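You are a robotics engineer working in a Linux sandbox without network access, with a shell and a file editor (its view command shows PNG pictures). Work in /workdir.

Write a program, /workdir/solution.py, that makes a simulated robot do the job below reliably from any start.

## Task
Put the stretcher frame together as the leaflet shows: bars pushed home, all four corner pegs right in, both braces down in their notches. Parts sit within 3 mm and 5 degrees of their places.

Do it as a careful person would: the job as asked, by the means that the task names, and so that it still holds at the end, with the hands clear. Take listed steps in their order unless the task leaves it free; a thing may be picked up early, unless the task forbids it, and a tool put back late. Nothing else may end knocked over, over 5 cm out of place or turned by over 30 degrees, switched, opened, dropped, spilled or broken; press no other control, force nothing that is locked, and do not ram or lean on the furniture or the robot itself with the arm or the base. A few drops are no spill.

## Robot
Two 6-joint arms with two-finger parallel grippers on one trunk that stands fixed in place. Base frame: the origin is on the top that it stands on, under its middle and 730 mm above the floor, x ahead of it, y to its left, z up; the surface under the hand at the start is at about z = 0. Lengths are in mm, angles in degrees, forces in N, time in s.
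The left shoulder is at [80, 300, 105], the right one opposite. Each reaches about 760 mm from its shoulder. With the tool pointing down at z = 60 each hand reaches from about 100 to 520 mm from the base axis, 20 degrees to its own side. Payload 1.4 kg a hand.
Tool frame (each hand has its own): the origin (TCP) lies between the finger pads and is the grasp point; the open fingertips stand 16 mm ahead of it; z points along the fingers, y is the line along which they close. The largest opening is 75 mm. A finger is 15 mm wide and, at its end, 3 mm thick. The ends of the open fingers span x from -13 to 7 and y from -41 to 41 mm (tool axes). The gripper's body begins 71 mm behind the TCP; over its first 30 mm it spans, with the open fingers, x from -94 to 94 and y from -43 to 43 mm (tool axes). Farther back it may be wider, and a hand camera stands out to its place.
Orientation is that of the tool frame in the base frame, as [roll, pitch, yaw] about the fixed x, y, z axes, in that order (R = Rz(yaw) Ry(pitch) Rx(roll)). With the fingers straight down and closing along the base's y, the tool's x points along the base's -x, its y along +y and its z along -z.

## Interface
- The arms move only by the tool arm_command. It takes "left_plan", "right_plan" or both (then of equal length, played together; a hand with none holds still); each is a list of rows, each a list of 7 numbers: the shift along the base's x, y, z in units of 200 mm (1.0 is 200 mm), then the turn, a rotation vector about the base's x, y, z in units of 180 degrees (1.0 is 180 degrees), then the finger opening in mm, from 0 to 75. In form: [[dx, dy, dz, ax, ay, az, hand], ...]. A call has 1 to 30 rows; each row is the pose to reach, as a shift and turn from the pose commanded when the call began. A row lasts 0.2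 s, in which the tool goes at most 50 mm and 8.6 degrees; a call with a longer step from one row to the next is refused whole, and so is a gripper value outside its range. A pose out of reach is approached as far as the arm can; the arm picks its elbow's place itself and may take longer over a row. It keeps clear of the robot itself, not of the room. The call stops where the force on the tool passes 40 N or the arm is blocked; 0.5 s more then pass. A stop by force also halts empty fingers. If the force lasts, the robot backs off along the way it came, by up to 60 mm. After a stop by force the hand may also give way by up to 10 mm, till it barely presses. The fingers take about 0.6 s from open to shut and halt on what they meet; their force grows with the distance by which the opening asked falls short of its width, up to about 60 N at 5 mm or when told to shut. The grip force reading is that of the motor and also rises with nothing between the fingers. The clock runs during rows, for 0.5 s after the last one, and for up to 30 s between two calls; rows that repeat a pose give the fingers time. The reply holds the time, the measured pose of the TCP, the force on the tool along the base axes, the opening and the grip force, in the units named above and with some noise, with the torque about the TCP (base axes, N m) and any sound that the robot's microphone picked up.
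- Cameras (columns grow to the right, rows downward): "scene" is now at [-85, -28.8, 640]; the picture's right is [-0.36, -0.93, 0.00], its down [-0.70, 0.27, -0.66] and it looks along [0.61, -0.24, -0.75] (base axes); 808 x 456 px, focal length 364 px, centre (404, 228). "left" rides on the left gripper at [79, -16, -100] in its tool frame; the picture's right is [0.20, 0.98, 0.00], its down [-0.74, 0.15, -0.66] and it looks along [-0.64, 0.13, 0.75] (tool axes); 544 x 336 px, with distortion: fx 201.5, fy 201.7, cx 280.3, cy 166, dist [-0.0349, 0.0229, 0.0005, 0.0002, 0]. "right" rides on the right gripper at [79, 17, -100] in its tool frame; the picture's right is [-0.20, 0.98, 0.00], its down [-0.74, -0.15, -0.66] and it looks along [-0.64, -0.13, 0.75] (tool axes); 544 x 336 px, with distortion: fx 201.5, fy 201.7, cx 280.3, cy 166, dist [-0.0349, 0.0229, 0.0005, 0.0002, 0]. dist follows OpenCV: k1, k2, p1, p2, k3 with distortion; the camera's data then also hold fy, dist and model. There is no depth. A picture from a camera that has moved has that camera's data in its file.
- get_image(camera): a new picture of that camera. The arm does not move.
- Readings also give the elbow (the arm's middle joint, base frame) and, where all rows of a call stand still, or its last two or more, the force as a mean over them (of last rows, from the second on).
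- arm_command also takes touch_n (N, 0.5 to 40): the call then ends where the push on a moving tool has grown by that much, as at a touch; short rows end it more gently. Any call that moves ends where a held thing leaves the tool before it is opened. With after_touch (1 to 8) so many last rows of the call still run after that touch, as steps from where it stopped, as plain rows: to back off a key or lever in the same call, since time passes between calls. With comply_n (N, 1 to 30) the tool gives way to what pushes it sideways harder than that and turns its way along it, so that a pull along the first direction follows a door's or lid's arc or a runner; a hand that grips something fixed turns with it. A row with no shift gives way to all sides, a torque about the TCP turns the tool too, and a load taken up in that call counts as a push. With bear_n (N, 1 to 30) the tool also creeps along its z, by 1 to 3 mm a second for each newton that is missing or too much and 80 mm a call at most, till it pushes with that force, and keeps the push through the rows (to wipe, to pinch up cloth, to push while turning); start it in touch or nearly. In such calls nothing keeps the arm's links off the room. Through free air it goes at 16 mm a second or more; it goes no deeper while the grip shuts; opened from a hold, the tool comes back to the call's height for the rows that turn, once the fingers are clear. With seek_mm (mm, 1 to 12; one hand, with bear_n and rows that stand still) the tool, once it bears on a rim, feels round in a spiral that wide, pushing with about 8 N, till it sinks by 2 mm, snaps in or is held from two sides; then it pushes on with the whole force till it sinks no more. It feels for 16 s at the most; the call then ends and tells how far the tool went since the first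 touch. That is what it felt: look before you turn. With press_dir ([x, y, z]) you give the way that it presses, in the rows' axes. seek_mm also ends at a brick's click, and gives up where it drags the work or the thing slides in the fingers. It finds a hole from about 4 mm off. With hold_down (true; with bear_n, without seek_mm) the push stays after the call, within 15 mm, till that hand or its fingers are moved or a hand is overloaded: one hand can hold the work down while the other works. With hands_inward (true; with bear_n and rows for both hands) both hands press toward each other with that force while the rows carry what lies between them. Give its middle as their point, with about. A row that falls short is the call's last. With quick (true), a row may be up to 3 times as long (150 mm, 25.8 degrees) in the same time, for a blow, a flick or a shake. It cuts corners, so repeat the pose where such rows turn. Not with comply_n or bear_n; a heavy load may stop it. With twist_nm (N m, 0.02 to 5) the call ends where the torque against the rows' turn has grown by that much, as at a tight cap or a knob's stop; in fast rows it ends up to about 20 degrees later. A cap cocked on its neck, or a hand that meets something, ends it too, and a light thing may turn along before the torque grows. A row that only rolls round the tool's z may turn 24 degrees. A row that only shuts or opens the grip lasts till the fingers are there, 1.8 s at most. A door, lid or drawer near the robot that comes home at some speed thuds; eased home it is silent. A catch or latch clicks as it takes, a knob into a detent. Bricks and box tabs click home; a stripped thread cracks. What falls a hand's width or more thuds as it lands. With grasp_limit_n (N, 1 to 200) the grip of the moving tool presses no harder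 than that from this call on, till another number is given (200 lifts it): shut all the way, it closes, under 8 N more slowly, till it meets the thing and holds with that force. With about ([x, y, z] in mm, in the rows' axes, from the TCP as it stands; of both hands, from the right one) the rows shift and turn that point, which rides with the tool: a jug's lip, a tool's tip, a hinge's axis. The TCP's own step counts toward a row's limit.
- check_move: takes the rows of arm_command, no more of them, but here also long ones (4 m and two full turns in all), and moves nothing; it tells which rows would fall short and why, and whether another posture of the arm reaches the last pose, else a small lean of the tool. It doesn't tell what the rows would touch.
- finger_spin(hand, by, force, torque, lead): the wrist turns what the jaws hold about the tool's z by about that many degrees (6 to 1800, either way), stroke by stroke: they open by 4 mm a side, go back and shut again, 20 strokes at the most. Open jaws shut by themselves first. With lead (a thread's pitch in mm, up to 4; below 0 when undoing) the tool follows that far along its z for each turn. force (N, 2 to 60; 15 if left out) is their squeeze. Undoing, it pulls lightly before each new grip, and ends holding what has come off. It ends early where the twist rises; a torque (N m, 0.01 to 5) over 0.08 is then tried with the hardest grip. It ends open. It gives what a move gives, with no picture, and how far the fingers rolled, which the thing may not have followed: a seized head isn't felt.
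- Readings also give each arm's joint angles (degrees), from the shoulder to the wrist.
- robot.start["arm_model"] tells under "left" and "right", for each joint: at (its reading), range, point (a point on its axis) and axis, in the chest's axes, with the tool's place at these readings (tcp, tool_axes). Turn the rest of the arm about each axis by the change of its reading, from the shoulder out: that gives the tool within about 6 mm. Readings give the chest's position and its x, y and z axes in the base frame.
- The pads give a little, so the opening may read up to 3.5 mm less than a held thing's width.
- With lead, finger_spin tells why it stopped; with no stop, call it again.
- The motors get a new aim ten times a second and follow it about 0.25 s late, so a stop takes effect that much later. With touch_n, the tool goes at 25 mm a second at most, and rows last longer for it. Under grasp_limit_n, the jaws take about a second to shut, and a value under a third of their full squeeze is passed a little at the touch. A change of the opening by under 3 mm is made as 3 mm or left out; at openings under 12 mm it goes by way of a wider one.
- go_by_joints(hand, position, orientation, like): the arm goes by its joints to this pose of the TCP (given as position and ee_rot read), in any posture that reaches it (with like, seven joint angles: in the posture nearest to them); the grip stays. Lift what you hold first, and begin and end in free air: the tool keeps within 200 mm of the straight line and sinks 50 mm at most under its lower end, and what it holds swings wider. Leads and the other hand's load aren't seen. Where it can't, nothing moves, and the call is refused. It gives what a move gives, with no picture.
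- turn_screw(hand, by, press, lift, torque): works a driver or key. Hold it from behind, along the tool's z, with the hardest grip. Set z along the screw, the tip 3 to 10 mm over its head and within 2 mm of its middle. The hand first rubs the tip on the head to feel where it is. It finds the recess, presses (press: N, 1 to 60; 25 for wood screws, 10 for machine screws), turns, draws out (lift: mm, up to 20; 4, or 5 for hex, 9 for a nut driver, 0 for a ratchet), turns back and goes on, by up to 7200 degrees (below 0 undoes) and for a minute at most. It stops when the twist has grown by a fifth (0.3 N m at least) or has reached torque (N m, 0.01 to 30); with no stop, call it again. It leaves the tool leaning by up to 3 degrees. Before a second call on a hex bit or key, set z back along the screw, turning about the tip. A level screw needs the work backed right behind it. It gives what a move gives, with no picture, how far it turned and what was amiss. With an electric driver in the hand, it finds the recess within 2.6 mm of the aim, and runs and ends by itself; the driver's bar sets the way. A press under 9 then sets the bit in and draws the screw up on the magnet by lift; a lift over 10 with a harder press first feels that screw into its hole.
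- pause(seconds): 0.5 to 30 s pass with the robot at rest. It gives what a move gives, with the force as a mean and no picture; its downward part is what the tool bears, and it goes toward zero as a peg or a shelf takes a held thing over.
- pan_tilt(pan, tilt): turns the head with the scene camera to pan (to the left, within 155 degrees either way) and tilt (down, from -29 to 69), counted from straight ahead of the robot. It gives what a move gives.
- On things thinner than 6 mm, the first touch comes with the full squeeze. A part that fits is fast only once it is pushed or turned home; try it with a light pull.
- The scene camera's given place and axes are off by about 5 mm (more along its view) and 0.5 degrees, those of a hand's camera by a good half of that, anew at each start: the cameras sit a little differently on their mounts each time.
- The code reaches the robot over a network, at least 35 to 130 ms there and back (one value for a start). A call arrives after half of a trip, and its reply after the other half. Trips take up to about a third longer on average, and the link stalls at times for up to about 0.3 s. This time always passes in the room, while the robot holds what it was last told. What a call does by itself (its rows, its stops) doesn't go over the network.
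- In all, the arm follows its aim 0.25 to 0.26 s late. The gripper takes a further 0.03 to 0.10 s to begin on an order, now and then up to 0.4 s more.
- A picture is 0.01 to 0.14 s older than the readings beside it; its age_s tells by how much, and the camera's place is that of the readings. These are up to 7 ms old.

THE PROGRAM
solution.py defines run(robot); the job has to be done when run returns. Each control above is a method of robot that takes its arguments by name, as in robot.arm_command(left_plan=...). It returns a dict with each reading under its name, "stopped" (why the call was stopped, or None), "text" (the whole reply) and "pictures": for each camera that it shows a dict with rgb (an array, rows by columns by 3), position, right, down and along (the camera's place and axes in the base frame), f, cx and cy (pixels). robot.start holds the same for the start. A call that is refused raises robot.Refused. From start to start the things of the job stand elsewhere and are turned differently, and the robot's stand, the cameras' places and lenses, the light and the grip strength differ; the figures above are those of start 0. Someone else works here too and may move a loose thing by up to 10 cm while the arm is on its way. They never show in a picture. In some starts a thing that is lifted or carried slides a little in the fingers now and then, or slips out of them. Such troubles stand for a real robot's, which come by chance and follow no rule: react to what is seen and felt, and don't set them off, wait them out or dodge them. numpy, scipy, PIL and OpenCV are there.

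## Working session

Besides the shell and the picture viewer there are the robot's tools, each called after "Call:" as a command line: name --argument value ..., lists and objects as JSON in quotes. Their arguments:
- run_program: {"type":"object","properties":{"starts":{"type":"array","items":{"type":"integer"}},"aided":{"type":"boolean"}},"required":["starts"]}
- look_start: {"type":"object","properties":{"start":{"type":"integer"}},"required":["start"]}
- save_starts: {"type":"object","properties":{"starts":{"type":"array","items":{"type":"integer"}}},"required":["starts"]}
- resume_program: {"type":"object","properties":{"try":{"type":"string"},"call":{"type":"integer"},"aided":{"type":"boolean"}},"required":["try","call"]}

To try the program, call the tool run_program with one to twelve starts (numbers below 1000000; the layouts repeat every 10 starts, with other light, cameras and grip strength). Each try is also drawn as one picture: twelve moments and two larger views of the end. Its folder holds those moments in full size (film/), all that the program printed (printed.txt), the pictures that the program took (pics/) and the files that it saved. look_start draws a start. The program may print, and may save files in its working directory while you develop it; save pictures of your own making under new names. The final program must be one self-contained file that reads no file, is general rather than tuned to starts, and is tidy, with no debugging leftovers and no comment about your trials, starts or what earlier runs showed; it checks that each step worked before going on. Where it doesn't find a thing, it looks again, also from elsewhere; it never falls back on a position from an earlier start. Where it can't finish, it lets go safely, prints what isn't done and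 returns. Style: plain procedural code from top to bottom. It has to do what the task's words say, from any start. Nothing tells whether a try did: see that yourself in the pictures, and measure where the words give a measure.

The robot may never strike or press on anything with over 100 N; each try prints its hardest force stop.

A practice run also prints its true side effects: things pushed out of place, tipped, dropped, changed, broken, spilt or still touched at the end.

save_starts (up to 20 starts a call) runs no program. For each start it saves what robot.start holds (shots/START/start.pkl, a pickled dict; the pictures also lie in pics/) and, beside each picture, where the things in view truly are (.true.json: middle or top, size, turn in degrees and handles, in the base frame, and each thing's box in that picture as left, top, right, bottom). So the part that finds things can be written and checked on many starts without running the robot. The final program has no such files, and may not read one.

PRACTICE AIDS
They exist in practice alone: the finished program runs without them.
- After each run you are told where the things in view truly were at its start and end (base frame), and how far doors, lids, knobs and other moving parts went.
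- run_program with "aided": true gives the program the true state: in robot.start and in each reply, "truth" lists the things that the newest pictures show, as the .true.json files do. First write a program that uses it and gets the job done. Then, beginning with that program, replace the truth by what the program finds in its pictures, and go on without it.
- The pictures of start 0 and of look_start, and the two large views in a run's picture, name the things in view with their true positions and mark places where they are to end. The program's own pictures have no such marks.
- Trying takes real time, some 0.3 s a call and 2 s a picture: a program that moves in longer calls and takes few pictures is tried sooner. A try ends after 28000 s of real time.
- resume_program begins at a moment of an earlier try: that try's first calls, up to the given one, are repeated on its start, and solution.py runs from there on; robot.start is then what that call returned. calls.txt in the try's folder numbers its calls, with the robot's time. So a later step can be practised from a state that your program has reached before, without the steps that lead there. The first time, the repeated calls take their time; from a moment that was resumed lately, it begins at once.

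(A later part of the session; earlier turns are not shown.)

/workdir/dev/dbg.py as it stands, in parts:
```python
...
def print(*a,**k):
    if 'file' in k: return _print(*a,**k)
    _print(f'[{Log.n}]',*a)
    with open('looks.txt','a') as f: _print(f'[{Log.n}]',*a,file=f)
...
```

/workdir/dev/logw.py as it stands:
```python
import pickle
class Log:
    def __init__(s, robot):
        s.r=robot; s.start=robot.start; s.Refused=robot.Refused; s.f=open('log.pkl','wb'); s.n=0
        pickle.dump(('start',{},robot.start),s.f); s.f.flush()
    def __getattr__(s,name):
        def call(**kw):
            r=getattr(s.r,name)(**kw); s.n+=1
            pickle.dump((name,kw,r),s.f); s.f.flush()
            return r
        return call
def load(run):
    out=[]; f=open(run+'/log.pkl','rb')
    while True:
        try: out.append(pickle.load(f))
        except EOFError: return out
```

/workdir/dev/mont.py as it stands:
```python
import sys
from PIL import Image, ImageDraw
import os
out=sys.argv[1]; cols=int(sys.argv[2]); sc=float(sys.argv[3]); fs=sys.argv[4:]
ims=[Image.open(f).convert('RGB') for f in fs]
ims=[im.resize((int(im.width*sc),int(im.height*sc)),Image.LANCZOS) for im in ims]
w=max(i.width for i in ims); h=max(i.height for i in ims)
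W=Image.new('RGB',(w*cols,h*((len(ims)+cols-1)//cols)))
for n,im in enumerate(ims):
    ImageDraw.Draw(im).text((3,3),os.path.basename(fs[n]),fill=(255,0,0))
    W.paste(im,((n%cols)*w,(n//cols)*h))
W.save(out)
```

Call:
run_program --starts '[21,22,23,25,26,28]'

```text
start 21: the program ran to its end; ended at 1111 s after 752 calls; force stops 1, the hardest at 40 N; side effects: str brace a is still touched; picture: runs/015_start21/film.png
truly, at the start (base frame, mm): long stretcher bar middle [251.0, -314.0, 23.0], turned 89.0 degrees; long stretcher bar middle [369.0, -691.0, 23.0], turned 180.0 degrees; short stretcher bar middle [382.0, -542.0, 23.0], turned 87.0 degrees; short stretcher bar middle [371.0, -91.0, 23.0], turned 91.0 degrees; short cross brace middle [371.0, -616.0, 18.0], turned 179.0 degrees; long cross brace middle [382.0, -16.0, 18.0], turned 179.0 degrees; corner peg middle [469.0, 67.0, 32.0], turned 89.0 degrees; corner peg middle [419.0, 68.0, 32.0], turned 89.0 degrees; corner peg middle [369.0, 69.0, 32.0], turned 89.0 degrees; corner peg middle [319.0, 70.0, 32.0], turned 89.0 degrees; work board middle [376.0, -316.0, 6.0], turned 89.0 degrees; peg holder middle [394.0, 68.0, 24.0], turned 89.0 degrees
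truly, at the end (base frame, mm): long stretcher bar middle [252.0, -314.0, 23.0], turned 89.0 degrees; long stretcher bar middle [456.0, -314.0, 23.0], turned 89.0 degrees; short stretcher bar middle [352.0, -446.0, 23.0], turned 90.0 degrees; short stretcher bar middle [355.0, -182.0, 23.0], turned 90.0 degrees; short cross brace middle [351.0, -314.0, 28.0], turned 180.0 degrees; long cross brace middle [382.0, -16.0, 18.0], turned 179.0 degrees; corner peg middle [455.0, -446.0, 30.0], turned 15.0 degrees; corner peg middle [457.0, -182.0, 30.0], turned 57.0 degrees; corner peg middle [250.0, -446.0, 30.0], turned -7.0 degrees; corner peg middle [253.0, -181.0, 30.0], turned 74.0 degrees; work board middle [376.0, -316.0, 6.0], turned 89.0 degrees; peg holder middle [392.0, 73.0, 24.0], turned 88.0 degrees; leaflet middle [24.0, -613.0, 133.0], turned 89.0 degrees
8] S1 [1.37, -0.64, -0.28] B [1.13, 1.22, 0.36]
[309] frame A [ 254.3 -310.3  -91.1] S0 [0.08, -0.39, -0.08] S1 [-0.09, -0.98, -0.11] B [1.24, -0.4, -0.03]
[309] checkpoint closed
[339] hover [ 0.2 -0.6  2.3]
[341] peck [ 0.9 -0.1 -7.1] [ 1.2 -0.3  3.2]
[343] down [  1.1   0.  -19.6] [ 1.4 -0.8  6.5]
[346] checkpoint p0
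[401] hover [-0.  -0.2  2.3]
[403] peck [ 0.1 -0.1 -8.1] [-1.6 -1.6  4.8]
[405] down [ 0.9 -0.8 -8.5] [-1.6  0.4 17.4]
[407] down [ 1.1 -1.2 -8.6] [-0.6  0.8 19.9]
[409] down [ 1.9 -2.2 -8.9] [-3.   0.4 23.4]
[410] TROUBLE p1 the right arm stopped: stopped in row 1 (right hand): the force on the tool passed its limit at 40 N (the readings are from after the stop); the commanded pose is now the measured one
[410] checkpoint T410
[435] hover [ 0.3 -0.3  1.7]
[437] peck [ 1.  -1.1 -7.1] [-0.2 -1.2  3.9]
[439] down [ 2.  -2.1 -8.7] [-1.5 -0.7 16.8]
[441] down [ 2.6 -2.7 -9.1] [-1.7  0.1 20.2]
[443] down [  4.5  -4.6 -13. ] [-3.   1.4 18.7]
[446] checkpoint p1
[479] hover [0.2 0.5 2.1]
[481] peck [ 0.6  0.5 -3.7] [1.1 0.1 4.7]
[483] down [  1.1   0.4 -19.6] [ 0.3 -0.1  2.9]
[486] checkpoint p2
[517] hover [0.5 0.3 2.2]
[519] peck [ 2.3  0.2 -2.6] [-0.1  0.6  4.1]
[544] hover [1.1 0.  3.3]
[546] peck [ 1.4 -0.1 -3.1] [0.5 0.1 5. ]
[571] hover [-1.5  0.4  1.3]
[573] peck [ 0.2 -0.2 -2.9] [ 0.5 -0.1  3.8]
[594] hover [0.  0.  1.9]
[596] peck [ 0.4 -0.2 -5.1] [ 0.9 -0.8  3.9]
[598] down [  0.9  -0.6 -19.6] [-1.2  0.9  4.2]
[601] checkpoint p3
[605] frame A [ 255.2 -310.6  -90.7] S0 [0.95, -0.35, -0.72] S1 [0.23, -1.43, -0.52] B [1.96, 0.78, -0.11]
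[605] checkpoint pegs
[644] hover [-0.6  0.5 11.7 -0.7  2.2 15.5]
[646] peck [-0.3  0.   9.1 -0.3  1.7 13.7] [ 1.9 -1.5  9.5]
[671] hover [-1.  -0.2 14.6 -1.   0.5 13. ]
[673] peck [-1.4 -0.3  6.2 -1.4 -0.2  3.8] [0.3 1.4 2.3]
[692] hover2 [-2.   0.6  4.2 -2.1 -0.4 -2.4]
[694] down [-2.   0.8  6.4 -2.3 -0.3 -5. ] [2.  1.  7.1]
[701] hover2 [-2.9  0.5  6.8 -3.1 -0.5 -4. ]
[703] down [-2.8  0.6  6.8 -3.1 -0.4 -4. ] [0.5 2.2 7.6]
[713] hover2 [-3.2  1.1  3.7 -3.3 -0.2 -0.3]
[715] down [-3.3  0.7  4.1 -3.3 -0.4 -1.1] [2.5 3.6 9.3]
[725] hover2 [-3.4  0.6  3.5 -3.4  0.3 -0.5]
[727] down [-3.8  0.7  5.4 -3.9  0.3 -2.8] [-0.4 -0.7  9. ]
[739] hover2 [-3.4  0.8  3.3 -3.4  0.3 -0.5]
[741] down [-4.1  1.   5.5 -4.2  0.2 -2.7] [ 1.2 -0.9  9.9]
[749] hover2 [-2.6  1.2  2.6 -2.6  0.5  0.2]
[751] down [-3.5  1.1  5.3 -3.6  1.2 -1.8] [-0.3  2.3  9.4]
[751] TROUBLE b0 the short brace doesn't go down
[751] checkpoint T751

start 22: the program ran to its end; ended at 791 s after 526 calls; force stops 0; side effects: none; picture: runs/015_start22/film.png
truly, at the start (base frame, mm): long stretcher bar middle [254.0, -312.0, 23.0], turned 90.0 degrees; long stretcher bar middle [382.0, -686.0, 23.0], turned -179.0 degrees; short stretcher bar middle [391.0, -536.0, 23.0], turned 88.0 degrees; short stretcher bar middle [368.0, -86.0, 23.0], turned 92.0 degrees; short cross brace middle [381.0, -611.0, 18.0], turned -180.0 degrees; long cross brace middle [377.0, -11.0, 18.0], turned -180.0 degrees; corner peg middle [462.0, 75.0, 32.0], turned 90.0 degrees; corner peg middle [412.0, 75.0, 32.0], turned 90.0 degrees; corner peg middle [362.0, 74.0, 32.0], turned 90.0 degrees; corner peg middle [312.0, 74.0, 32.0], turned 90.0 degrees; work board middle [379.0, -311.0, 6.0],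 turned 90.0 degrees; peg holder middle [387.0, 74.0, 24.0], turned 90.0 degrees
truly, at the end (base frame, mm): long stretcher bar middle [253.0, -314.0, 23.0], turned 90.0 degrees; long stretcher bar middle [459.0, -309.0, 23.0], turned 90.0 degrees; short stretcher bar middle [356.0, -444.0, 23.0], turned 91.0 degrees; short stretcher bar middle [354.0, -179.0, 23.0], turned 91.0 degrees; short cross brace middle [381.0, -611.0, 18.0], turned -180.0 degrees; long cross brace middle [377.0, -11.0, 18.0], turned -180.0 degrees; corner peg middle [464.0, 75.0, 32.0], turned 90.0 degrees; corner peg middle [458.0, -177.0, 41.0], turned 64.0 degrees; corner peg middle [252.0, -181.0, 30.0], turned 64.0 degrees; work board middle [379.0, -311.0, 6.0], turned 90.0 degrees; peg holder middle [389.0, 75.0, 24.0], turned 90.0 degrees
[14] checkpoint A
[82] frame A [ 256.8 -312.2  -89.6] S0 [1.1, 1.8, 0.34]
[82] checkpoint S0
[157] frame A [ 257.1 -312.1  -89.6] S0 [0.91, 1.52, 0.39] S1 [-0.4, -1.08, 0.17]
[157] checkpoint S1
[239] frame A [ 257.  -311.9  -89.6] S0 [0.42, 1.71, 0.2] S1 [-0.2, -0.81, 0.29] B [-0.35, 0.4, 0.03]
[239] checkpoint B
[272] frame A [ 257.2 -312.1  -89.5] S0 [0.58, 0.53, 0.02] S1 [-0.43, -0.79, 0.32] B [-0.41, 0.41, 0.0]
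[287] frame A [ 257.1 -312.   -89.6] S0 [0.45, 0.1, 0.12] S1 [-0.32, -0.05, 0.24] B [-0.24, 0.38, -0.01]
[316] frame A [ 257.1 -311.9  -89.6] S0 [-0.2, 0.08, -0.0] S1 [-0.23, -0.19, 0.18] B [-0.01, -0.56, -0.01]
[316] checkpoint closed
[351] hover [-0.2  0.5  2. ]
[353] peck [-1.2 -0.1 -1.4] [0.2 0.3 9.6]
[363] hover [0.5 0.1 2.4]
[365] peck [ 0.7 -0.  -6.7] [-1.2  0.8  3.3]
[367] down [ 1.2  0.4 -8.8] [ 0.  -0.2 17.5]
[369] down [  0.7   0.2 -19.9] [-1.4 -1.2 10.7]
[372] checkpoint p0
[419] hover [0.3 0.3 1.1]
[421] peck [-1.1  1.4 -1.6] [0.6 0.6 8.9]
[444] hover [-0.6  0.6  0.5]
[446] peck [-2.1  1.7 -1.3] [ 1.8 -1.2 10.5]
[451] hover [-0.4 -0.3  1.9]
[453] peck [ 0.1 -0.1 -5.5] [-0.9 -1.6  3.8]
[455] down [  0.5  -0.3 -19.9] [-0.3 -0.4  6.1]
[458] checkpoint p1
[514] hover [0.1 0.5 1.5]
[516] peck [-0.4 -0.1 -6.2] [-0.1  0.5  2.7]
[518] down [-0.4 -0.6 -9.6] [-0.9 -1.1  9.4]
[520] down [-0.1 -0.2 -9.6] [ 0.   0.4 13. ]
[522] down [ 0.  -0.3 -9.6] [-0.9 -0.8 15.9]
[525] TROUBLE p2 the peg isn't where it was
[525] checkpoint T525

start 23: the program ran to its end; ended at 845 s after 572 calls; force stops 0; side effects: none; picture: runs/015_start23/film.png
truly, at the start (base frame, mm): long stretcher bar middle [250.0, -305.0, 23.0], turned 90.0 degrees; long stretcher bar middle [375.0, -680.0, 23.0], turned -179.0 degrees; short stretcher bar middle [385.0, -530.0, 23.0], turned 88.0 degrees; short stretcher bar middle [365.0, -80.0, 23.0], turned 92.0 degrees; short cross brace middle [375.0, -605.0, 18.0], turned 180.0 degrees; long cross brace middle [375.0, -5.0, 18.0], turned 180.0 degrees; corner peg middle [460.0, 80.0, 32.0], turned 90.0 degrees; corner peg middle [410.0, 80.0, 32.0], turned 90.0 degrees; corner peg middle [360.0, 80.0, 32.0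], turned 90.0 degrees; corner peg middle [310.0, 80.0, 32.0], turned 90.0 degrees; work board middle [375.0, -305.0, 6.0], turned 90.0 degrees; peg holder middle [385.0, 80.0, 24.0], turned 90.0 degrees
truly, at the end (base frame, mm): long stretcher bar middle [250.0, -305.0, 23.0], turned 90.0 degrees; long stretcher bar middle [456.0, -308.0, 23.0], turned 91.0 degrees; short stretcher bar middle [354.0, -439.0, 23.0], turned 89.0 degrees; short stretcher bar middle [352.0, -174.0, 23.0], turned 89.0 degrees; short cross brace middle [375.0, -605.0, 18.0], turned -180.0 degrees; long cross brace middle [375.0, -5.0, 18.0], turned -180.0 degrees; corner peg middle [457.0, -440.0, 41.0], turned 28.0 degrees; corner peg middle [454.0, -175.0, 30.0], turned 65.0 degrees; corner peg middle [249.0, -173.0, 30.0], turned 75.0 degrees; work board middle [375.0, -305.0, 6.0], turned 90.0 degrees; peg holder middle [387.0, 86.0, 24.0], turned 88.0 degrees; leaflet middle [65.0, -661.0, 133.0], turned 95.0 degrees
[14] checkpoint A
[79] frame A [ 247.3 -308.9  -89.8] S0 [0.6, 1.22, 0.12]
[79] checkpoint S0
[129] frame A [ 247.2 -308.8  -89.9] S0 [0.62, 1.05, 0.23] S1 [-0.23, -1.96, 0.01]
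[129] checkpoint S1
[217] frame A [ 246.9 -308.7  -89.8] S0 [0.65, 1.12, 0.28] S1 [0.01, -2.03, -0.01] B [1.87, 0.95, 0.16]
[217] checkpoint B
[248] frame A [ 246.9 -309.1  -89.7] S0 [0.15, -0.11, -0.07] S1 [-0.11, -1.85, -0.05] B [1.68, 1.01, 0.13]
[267] frame A [ 246.4 -308.4  -89.9] S0 [0.12, -0.22, 0.07] S1 [-0.1, -0.14, -0.01] B [0.26, 1.33, 0.17]
[312] frame A [ 246.6 -308.5  -89.9] S0 [-0.02, 0.2, 0.03] S1 [-0.11, -0.2, -0.06] B [0.14, -0.52, 0.05]
[312] checkpoint closed
[346] hover [0.2 0.1 2.1]
[348] peck [ 0.4  0.2 -9.2] [-1.1  0.2  3.1]
[350] down [  0.4   0.1 -19.8] [-1.2  1.   8.9]
[353] checkpoint p0
[398] hover [0.5 0.1 1.9]
[400] peck [-0.4  0.4 -9.1] [0.4 0.1 3. ]
[402] down [ -0.5   0.4 -18.6] [-0.5 -0.5 10.1]
[405] checkpoint p1
[452] hover [ 0.2 -0.   2.8]
[454] peck [ 0.6  0.  -8.9] [1.4 0.2 2.9]
[456] down [  0.7  -0.1 -20. ] [2.1 0.4 8.4]
[459] checkpoint p2
[479] TROUBLE p3 the hand doesn't get to where it should
[479] checkpoint T479
[532] hover [1.3 0.  2.7]
[534] peck [-1.4  1.  -2. ] [ 1.1  0.4 10.4]
[560] hover [ 1.3 -0.1  1.7]
[562] peck [ 1.4 -0.6 -9.3] [ 0.1 -0.5  7.3]
[564] down [ 1.5 -1.  -9.5] [-0.8 -0.5 14.7]
[566] down [ 1.8 -1.2 -9.5] [-2.2  0.  15.9]
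[568] down [ 3.4 -1.9 -9.3] [-2.5 -0.5 17.3]
[571] TROUBLE p3 the peg isn't where it was
[571] checkpoint T571

start 25: the program ran to its end; ended at 980 s after 668 calls; force stops 0; side effects: str brace a is still touched; picture: runs/015_start25/film.png
truly, at the start (base frame, mm): long stretcher bar middle [306.0, -292.0, 23.0], turned 90.0 degrees; long stretcher bar middle [433.0, -666.0, 23.0], turned -179.0 degrees; short stretcher bar middle [442.0, -516.0, 23.0], turned 88.0 degrees; short stretcher bar middle [419.0, -66.0, 23.0], turned 92.0 degrees; short cross brace middle [433.0, -591.0, 18.0], turned -180.0 degrees; long cross brace middle [428.0, 9.0, 18.0], turned -180.0 degrees; corner peg middle [513.0, 94.0, 32.0], turned 90.0 degrees; corner peg middle [463.0, 94.0, 32.0], turned 90.0 degrees; corner peg middle [413.0, 93.0, 32.0], turned 90.0 degrees; corner peg middle [363.0, 93.0, 32.0], turned 90.0 degrees; leaflet middle [83.0, -636.0, 133.0], turned 101.0 degrees; peg holder middle [438.0, 94.0, 24.0], turned 90.0 degrees; work board middle [431.0, -291.0, 6.0], turned 90.0 degrees; tape measure middle [-145.0, -885.0, 33.0], turned -70.0 degrees
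truly, at the end (base frame, mm): long stretcher bar middle [281.0, -292.0, 23.0], turned 91.0 degrees; long stretcher bar middle [485.0, -287.0, 23.0], turned 91.0 degrees; short stretcher bar middle [385.0, -421.0, 23.0], turned 91.0 degrees; short stretcher bar middle [381.0, -157.0, 23.0], turned 91.0 degrees; short cross brace middle [381.0, -289.0, 28.0], turned -178.0 degrees; long cross brace middle [428.0, 9.0, 18.0], turned -180.0 degrees; corner peg middle [487.0, -419.0, 30.0], turned 46.0 degrees; corner peg middle [483.0, -154.0, 30.0], turned 71.0 degrees; corner peg middle [283.0, -424.0, 30.0], turned 12.0 degrees; corner peg middle [279.0, -160.0, 30.0], turned 72.0 degrees; work board middle [431.0, -291.0, 6.0], turned 90.0 degrees; peg holder middle [442.0, 96.0, 24.0], turned 90.0 degrees; leaflet middle [83.0, -636.0, 133.0], turned 101.0 degrees
[46] checkpoint A
[114] frame A [ 274.2 -293.7  -89.5] S0 [0.32, 1.42, 0.15]
[114] checkpoint S0
[168] frame A [ 274.1 -293.4  -89.4] S0 [0.31, 1.05, 0.14] S1 [0.67, -1.91, 0.11]
[168] checkpoint S1
[260] frame A [ 274.3 -293.5  -89.5] S0 [0.13, 1.41, 0.12] S1 [0.48, -1.27, -0.03] B [-0.74, 2.06, 0.8]
[283] frame A [ 274.2 -293.4  -89.5] S0 [0.01, 1.52, 0.15] S1 [0.11, -1.5, -0.04] B [-0.53, -0.22, 0.06]
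[283] checkpoint B
[307] frame A [ 274.3 -293.9  -89.5] S0 [0.14, 0.6, 0.27] S1 [0.13, -1.08, -0.01] B [-0.95, -0.08, -0.13]
[323] frame A [ 274.2 -293.9  -89.4] S0 [0.17, 0.23, 0.29] S1 [0.17, -0.31, -0.01] B [-0.6, 0.05, -0.08]
[341] frame A [ 274.2 -294.1  -89.4] S0 [-0.05, 0.73, 0.19] S1 [-0.03, -0.17, -0.06] B [-0.63, -0.48, -0.0]
[341] checkpoint closed
[370] hover [0.  0.2 1.6]
[372] peck [ 0.6  0.4 -7. ] [-0.5  1.1  2.3]
[374] down [  0.5   0.3 -19.5] [-0.6  0.2  7.1]
[377] checkpoint p0
[434] hover [ 0.4 -0.7  2.7]
[436] peck [ 1.1 -1.2 -4.6] [0.6 0.4 3.2]
[438] down [  1.7  -1.7 -20. ] [-0.2  1.   3. ]
[441] checkpoint p1
[467] hover [-0.2  0.2  1.5]
[469] peck [ 0.6  0.2 -4.2] [1.  0.4 3.8]
[471] down [  1.    0.1 -19.5] [-0.4  0.1  4.1]
[474] checkpoint p2
[510] hover [0.2 0.1 1.9]
[512] peck [ 1.3 -0.7 -5.1] [ 0.4 -0.1  3.5]
[514] down [ -2.2   0.5 -22.8] [-0.4  0.5  5.2]
[517] checkpoint p3
[521] frame A [ 274.5 -294.4  -89.4] S0 [-0.1, 1.18, 0.37] S1 [0.27, 0.28, 0.45] B [-1.4, 0.51, -0.04]
[521] checkpoint pegs
[564] hover [ 0.5 -1.1 10.5  0.5 -0.4 13.9]
[566] peck [ 1.9 -0.9  6.8  1.8 -0.7 13.8] [-0.3  0.7  6. ]
[585] hover [-0.  -0.4 13.2 -0.   0.3 14.1]
[587] peck [-0.8 -0.6  5.5 -0.8  0.1  4.9] [0.  0.8 2.3]
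[606] hover2 [-0.7  0.5  1.9 -0.7 -0.8  2.2]
[608] down [-0.9  0.4  1.9 -0.9 -0.8  0.7] [-1.7 -0.8  4.9]
[619] hover2 [-1.1  0.5  5.1 -1.1 -0.7 -0.9]
[621] down [-1.   0.6  6.7 -1.3 -0.9 -3.3] [0.5 1.6 5.8]
[633] hover2 [-2.5  0.8  6.9 -2.7 -0.2 -3.3]
[635] down [-2.6  0.7  7.2 -2.8  0.1 -3.6] [3.  1.1 9.2]
[647] hover2 [-3.1  1.   5.6 -3.3  0.4 -1.2]
[649] down [-3.2  1.2  6.  -3.4  0.7 -1.7] [ 0.4  0.  10. ]
[657] hover2 [-2.5  1.3  3.4 -2.5 -0.1  0.3]
[659] down [-3.   1.1  5.2 -3.1  0.3 -0.7] [1.3 2.6 9.3]
[665] hover2 [-2.6  0.5  4.4 -2.6  1.  -0. ]
[667] down [-2.8  0.6  5.2 -2.9  0.8 -0.1] [ 1.8  2.1 11.6]
[667] TROUBLE b0 the short brace doesn't go down
[667] checkpoint T667

start 26: the program ran to its end; ended at 768 s after 493 calls; force stops 0; side effects: str brace a is still touched; picture: runs/015_start26/film.png
truly, at the start (base frame, mm): long stretcher bar middle [249.0, -296.0, 23.0], turned 91.0 degrees; long stretcher bar middle [380.0, -669.0, 23.0], turned -178.0 degrees; short stretcher bar middle [387.0, -519.0, 23.0], turned 89.0 degrees; short stretcher bar middle [360.0, -69.0, 23.0], turned 93.0 degrees; short cross brace middle [379.0, -594.0, 18.0], turned -179.0 degrees; long cross brace middle [369.0, 6.0, 18.0], turned -179.0 degrees; corner peg middle [452.0, 93.0, 32.0], turned 91.0 degrees; corner peg middle [402.0, 92.0, 32.0], turned 91.0 degrees; corner peg middle [352.0, 91.0, 32.0], turned 91.0 degrees; corner peg middle [302.0, 90.0, 32.0], turned 91.0 degrees; work board middle [374.0, -294.0, 6.0], turned 91.0 degrees; peg holder middle [377.0, 91.0, 24.0], turned 91.0 degrees
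truly, at the end (base frame, mm): long stretcher bar middle [248.0, -297.0, 23.0], turned 91.0 degrees; long stretcher bar middle [453.0, -294.0, 23.0], turned 91.0 degrees; short stretcher bar middle [353.0, -427.0, 23.0], turned 91.0 degrees; short stretcher bar middle [348.0, -163.0, 23.0], turned 91.0 degrees; short cross brace middle [350.0, -295.0, 34.0], turned -180.0 degrees; long cross brace middle [369.0, 6.0, 18.0], turned -179.0 degrees; corner peg middle [456.0, -426.0, 30.0], turned 27.0 degrees; corner peg middle [451.0, -161.0, 30.0], turned 71.0 degrees; corner peg middle [251.0, -429.0, 30.0], turned 16.0 degrees; corner peg middle [246.0, -165.0, 30.0], turned 72.0 degrees; work board middle [374.0, -294.0, 6.0], turned 91.0 degrees; peg holder middle [379.0, 92.0, 24.0], turned 91.0 degrees; leaflet middle [39.0, -645.0, 133.0], turned 84.0 degrees
[14] checkpoint A
[80] frame A [ 247.6 -300.6  -89.4] S0 [0.29, 1.44, 0.37]
[80] checkpoint S0
[141] frame A [ 247.9 -300.3  -89.4] S0 [0.02, 1.24, 0.42] S1 [1.24, -1.99, 0.14]
[141] checkpoint S1
[218] frame A [ 248.  -300.1  -89.3] S0 [0.1, 1.7, 0.43] S1 [0.9, -1.73, 0.25] B [0.18, 0.99, 0.45]
[218] checkpoint B
[234] frame A [ 247.9 -300.5  -89.3] S0 [0.35, 0.87, 0.23] S1 [1.08, -1.66, 0.25] B [0.02, 1.22, 0.42]
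[249] frame A [ 247.9 -300.4  -89.4] S0 [0.24, 0.43, 0.27] S1 [1.41, -0.26, 0.08] B [0.18, 1.23, 0.44]
[273] frame A [ 248.  -300.6  -89.3] S0 [0.27, 0.81, 0.19] S1 [0.94, -0.27, 0.05] B [0.25, 0.11, 0.2]
[273] checkpoint closed
[295] hover [ 0.3 -0.1  1.9]
[297] peck [ 0.7 -0.2 -6.3] [ 0.  -1.   2.2]
[299] down [  0.5  -0.2 -19.5] [ 0.  -0.4  6.4]
[302] checkpoint p0
[337] hover [0.  0.2 2.2]
[339] peck [ 0.9 -0.4 -6.7] [0.2 1.6 3.3]
[341] down [  0.5  -0.6 -19.8] [0.5 0.5 6.7]
[344] checkpoint p1
[382] hover [-0.1 -0.2  2.3]
[384] peck [-0.9 -0.4 -5.9] [ 0.3 -0.2  3.6]
[386] down [ -1.1  -0.4 -17.8] [-1.1  0.3  6.2]
[388] down [ -0.8  -0.4 -19.5] [1.3 0.7 8.6]
[391] checkpoint p2
[427] hover [-0.4  0.2  1.7]
[429] peck [ 1.1 -0.4 -5.1] [-0.2 -0.4  3.5]
[431] down [  1.   -0.7 -19.4] [-1.1 -0.4  4.1]
[434] checkpoint p3
[438] frame A [ 247.7 -300.9  -89.4] S0 [-0.1, 1.04, 0.25] S1 [0.77, 0.04, 0.32] B [-0.8, 1.11, 0.03]
[438] checkpoint pegs
[479] hover [ 0.3  0.1 13.5  0.3  0.2 14.2]
[481] peck [-0.5 -0.   8.9 -0.5  0.2  8.4] [ 1.  -0.9  6.4]
[492] TROUBLE b0 the hand doesn't get to where it should
[492] checkpoint T492

start 28: the program ran to its end; ended at 1031 s after 687 calls; force stops 0; side effects: str brace a is still touched; picture: runs/015_start28/film.png
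truly, at the start (base frame, mm): long stretcher bar middle [296.0, -297.0, 23.0], turned 90.0 degrees; long stretcher bar middle [424.0, -671.0, 23.0], turned -179.0 degrees; short stretcher bar middle [433.0, -521.0, 23.0], turned 88.0 degrees; short stretcher bar middle [410.0, -71.0, 23.0], turned 92.0 degrees; short cross brace middle [424.0, -596.0, 18.0], turned -180.0 degrees; long cross brace middle [419.0, 4.0, 18.0], turned -180.0 degrees; corner peg middle [503.0, 89.0, 32.0], turned 90.0 degrees; corner peg middle [453.0, 89.0, 32.0], turned 90.0 degrees; corner peg middle [403.0, 89.0, 32.0], turned 90.0 degrees; corner peg middle [353.0, 88.0, 32.0], turned 90.0 degrees; leaflet middle [65.0, -634.0, 133.0], turned 94.0 degrees; peg holder middle [428.0, 89.0, 24.0], turned 90.0 degrees; work board middle [421.0, -296.0, 6.0], turned 90.0 degrees
truly, at the end (base frame, mm): long stretcher bar middle [272.0, -297.0, 23.0], turned 91.0 degrees; long stretcher bar middle [476.0, -293.0, 23.0], turned 91.0 degrees; short stretcher bar middle [376.0, -427.0, 23.0], turned 91.0 degrees; short stretcher bar middle [373.0, -162.0, 23.0], turned 91.0 degrees; short cross brace middle [371.0, -294.0, 34.0], turned -179.0 degrees; long cross brace middle [419.0, 4.0, 18.0], turned -180.0 degrees; corner peg middle [478.0, -425.0, 30.0], turned 32.0 degrees; corner peg middle [474.0, -161.0, 30.0], turned 65.0 degrees; corner peg middle [274.0, -429.0, 30.0], turned 16.0 degrees; corner peg middle [271.0, -164.0, 30.0], turned 76.0 degrees; work board middle [421.0, -296.0, 6.0], turned 90.0 degrees; peg holder middle [428.0, 87.0, 24.0], turned 90.0 degrees; leaflet middle [65.0, -634.0, 133.0], turned 94.0 degrees
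[55] checkpoint A
[113] frame A [ 273.5 -295.1  -89.4] S0 [0.48, 1.9, 0.09]
[113] checkpoint S0
[125] TROUBLE S1 the right arm stopped: what it held has slipped out
[125] checkpoint T125
[194] frame A [ 273.3 -294.8  -89.4] S0 [0.47, 1.65, 0.28] S1 [-0.4, -0.34, 0.38]
[216] frame A [ 273.2 -294.8  -89.5] S0 [0.44, 1.65, 0.26] S1 [-0.36, -1.01, -0.08]
[216] checkpoint S1
[303] frame A [ 273.3 -294.6  -89.5] S0 [0.36, 2.05, 0.16] S1 [-0.35, -1.04, -0.1] B [1.74, 1.11, 0.17]
[303] checkpoint B
[324] frame A [ 273.3 -294.7  -89.5] S0 [0.38, 0.53, 0.29] S1 [-0.22, -1.12, -0.1] B [1.32, 1.37, 0.11]
[340] frame A [ 273.2 -294.7  -89.5] S0 [0.51, 0.15, 0.21] S1 [0.44, -0.21, -0.12] B [0.53, 1.72, 0.14]
[371] frame A [ 273.3 -294.7  -89.5] S0 [0.45, 0.51, 0.2] S1 [0.57, -0.2, -0.14] B [0.37, 0.7, 0.17]
[371] checkpoint closed
[441] hover [-0.4 -0.3  3.2]
[443] peck [ 1.   0.6 -5.8] [0.2 0.1 3.2]
[445] down [  1.6   1.1 -20.5] [0.2 0.9 5.1]
[448] checkpoint p0
[502] hover [-0.  -0.1  2.6]
[504] peck [-0.6  0.2 -1.8] [0.1 2.  9.7]
[530] hover [ 0.2 -0.5  3.2]
[532] peck [ 0.6 -0.4 -6.7] [ 0.7 -0.1  2.5]
[534] down [ 2.4 -1.7 -9.3] [-1.1 -0.3 16.4]
[536] down [  5.4  -3.9 -11.6] [-3.   1.  14.5]
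[538] down [  5.3  -3.6 -13.5] [-3.2  0.8 18. ]
[541] checkpoint p1
[575] hover [0.1 0.4 1.7]
[577] peck [-4.8 -1.3 -9.1] [ 0.2 -0.4  3.3]
[579] down [ -5.   -1.4 -21.3] [ 0.4 -0.2  4.8]
[582] checkpoint p2
[628] hover [ 0.5 -0.3  2.6]
[630] peck [ 1.9 -1.2 -9.9] [-0.1 -0.4  3.4]
[632] down [  2.1  -1.4 -20. ] [-0.1  0.1  7.8]
[635] checkpoint p3
[639] frame A [ 273.2 -294.9  -89.5] S0 [0.52, 1.41, 0.15] S1 [1.09, -0.25, 0.32] B [-1.25, 1.57, 0.06]
[639] checkpoint pegs
[675] hover [-0.4  0.5 13.2 -0.4  0.1 13. ]
[677] peck [-3.6  0.4  7.8 -3.6  1.1  6.5] [-0.2 -0.8  6.2]
[686] TROUBLE b0 the hand doesn't get to where it should
[686] checkpoint T686
```

```bash
cd /workdir; for r in runs/015_*; do echo $r $(stat -c %y $r/ck_A.pkl | cut -c12-19) $(stat -c %y $r/looks.txt | cut -c12-19); done; python3 dev/mont.py tmp/m.png 2 .8 runs/015_start21/ov/0673.jpg runs/015_start21/ov/0703.jpg runs/015_start26/ov/0481.jpg runs/015_start26/ov/0492.jpg; sed -n '/checkpoint pegs/,$p' runs/015_start26/looks.txt | cut -c1-170 | tail -12; python3 - <<'E'
import sys; sys.path.insert(0,'/workdir/dev')
from logw import load
L=load('/workdir/runs/015_start28/log.pkl') if 0 else load('/workdir/runs/015_start28')
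for i in range(119,128):
    n,kw,r=L[i]
    print(i,n,r.get('right_position'),r.get('right_opening'),r.get('stopped'),len(kw.get('right_plan',[])),[k for k in r if not k.startswith(('left','right','chest','head'))])
print(L[125][2]['text'][:400])
E
```

```text
runs/015_start21 01:53:58 02:15:23
runs/015_start22 01:53:58 02:09:14
runs/015_start23 01:53:39 02:10:10
runs/015_start25 01:54:29 02:13:50
runs/015_start26 01:53:39 02:09:11
runs/015_start28 01:54:48 02:13:38
  [461] look [ 0.3  0.   0.2 -0.1 -0.1 -0.1] bd:15/1.0 A:175/1.0 B:37/1.0 S0:168/1.0 S1:137/1.0 sb:75/1.0 p1:25/1.0 p2:44/1.0
  [467] look [ 0.1  0.2 -0.2  0.1  0.   0. ] bd:16/1.0 A:176/0.9 B:36/1.0 S0:168/1.0 S1:137/1.0 sb:76/1.0 p1:25/1.0 p2:44/1.0
  [473] look [ 0.3 -0.1 -0.3 -0.  -0.1 -0. ] bd:16/1.0 A:176/0.9 B:36/0.9 S0:168/1.0 S1:136/1.0 sb:76/0.9 p1:25/1.0 p2:44/1.0
  [479] look [ 0.4 -0.   0.3  0.  -0.1  0. ] bd:16/1.0 A:176/1.0 B:36/1.0 S0:168/1.0 S1:135/1.0 sb:76/0.9 p1:25/1.0 p2:45/1.0
[479] hover [ 0.3  0.1 13.5  0.3  0.2 14.2]
  [481] look [-0.5 -0.1  0.7 -0.1  0.1  0. ] bd:14/1.0 A:164/1.0 B:38/1.0 S0:171/1.0 S1:138/1.0 sb:66/0.9 p1:25/1.0 p2:45/1.0
[481] peck [-0.5 -0.   8.9 -0.5  0.2  8.4] [ 1.  -0.9  6.4]
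  [485] look [-0.2 -0.   0.9  0.   0.   0.1] bd:14/1.0 A:165/1.0 B:37/0.9 S0:173/1.0 S1:137/1.0 sb:63/1.0 p1:26/1.0 p2:46/1.0
  [489] look [ 0.   0.   0.1 -0.   0.   0. ] bd:15/1.0 A:164/0.9 B:39/1.0 S0:170/1.0 S1:137/1.0 sb:65/0.9 p1:24/1.0 p2:46/1.0
  [492] look [-0.2 -0.2 -0.5 -0.  -0.   0. ] bd:16/1.0 A:180/1.0 B:37/1.0 S0:168/1.0 S1:137/1.0 sb:76/0.9 p1:24/1.0 p2:44/1.0
[492] TROUBLE b0 the hand doesn't get to where it should
[492] checkpoint T492
119 arm_command [362.1, -523.1, 41.9] 58.3 None 7 ['stopped', 'text', 'time']
120 get_image None None None 0 ['stopped', 'text', 'taken']
121 arm_command [362.1, -523.5, 31.3] 58.3 None 6 ['stopped', 'text', 'time']
122 get_image None None None 0 ['stopped', 'text', 'taken']
123 arm_command [362.0, -523.9, 31.1] 35.6 None 5 ['stopped', 'text', 'time']
124 get_image None None None 0 ['stopped', 'text', 'taken']
125 arm_command [363.9, -522.3, 72.8] 0.0 stopped in row 12 (right hand): the held thing left the tool; the commanded pose is now the measured one 16 ['stopped', 'text', 'time', 'stopped in row 12 (right hand)']
126 go_by_joints [362.5, -522.0, 72.8] 0.0 None 0 ['stopped', 'text', 'time']
127 arm_command [299.6, -522.2, 131.3] 0.0 None 11 ['stopped', 'text', 'time']
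time: 185.3
left_position: [397.2, 293.9, 114.0]
left_ee_rot: [-179.3, -0.6, -179.6]
left_ft_force: [0.9, -0.4, 0.1]
left_moment: [0.0, 0.02, -0.01]
left_opening: 75.0
left_grip_force: 0.0
left_joint angles: [0.6, 25.0, 0.0, 76.6, 79.0, 89.3, 1.0]
left_elbow: [192.0, 298.7, 343.9]
right_position: [363.9, -522.3, 72.8]
right_ee_rot: [-176.9, -0.8, -179.8]
right_ft_force: [0.2, -0.5, -0.2]
right_mom
```

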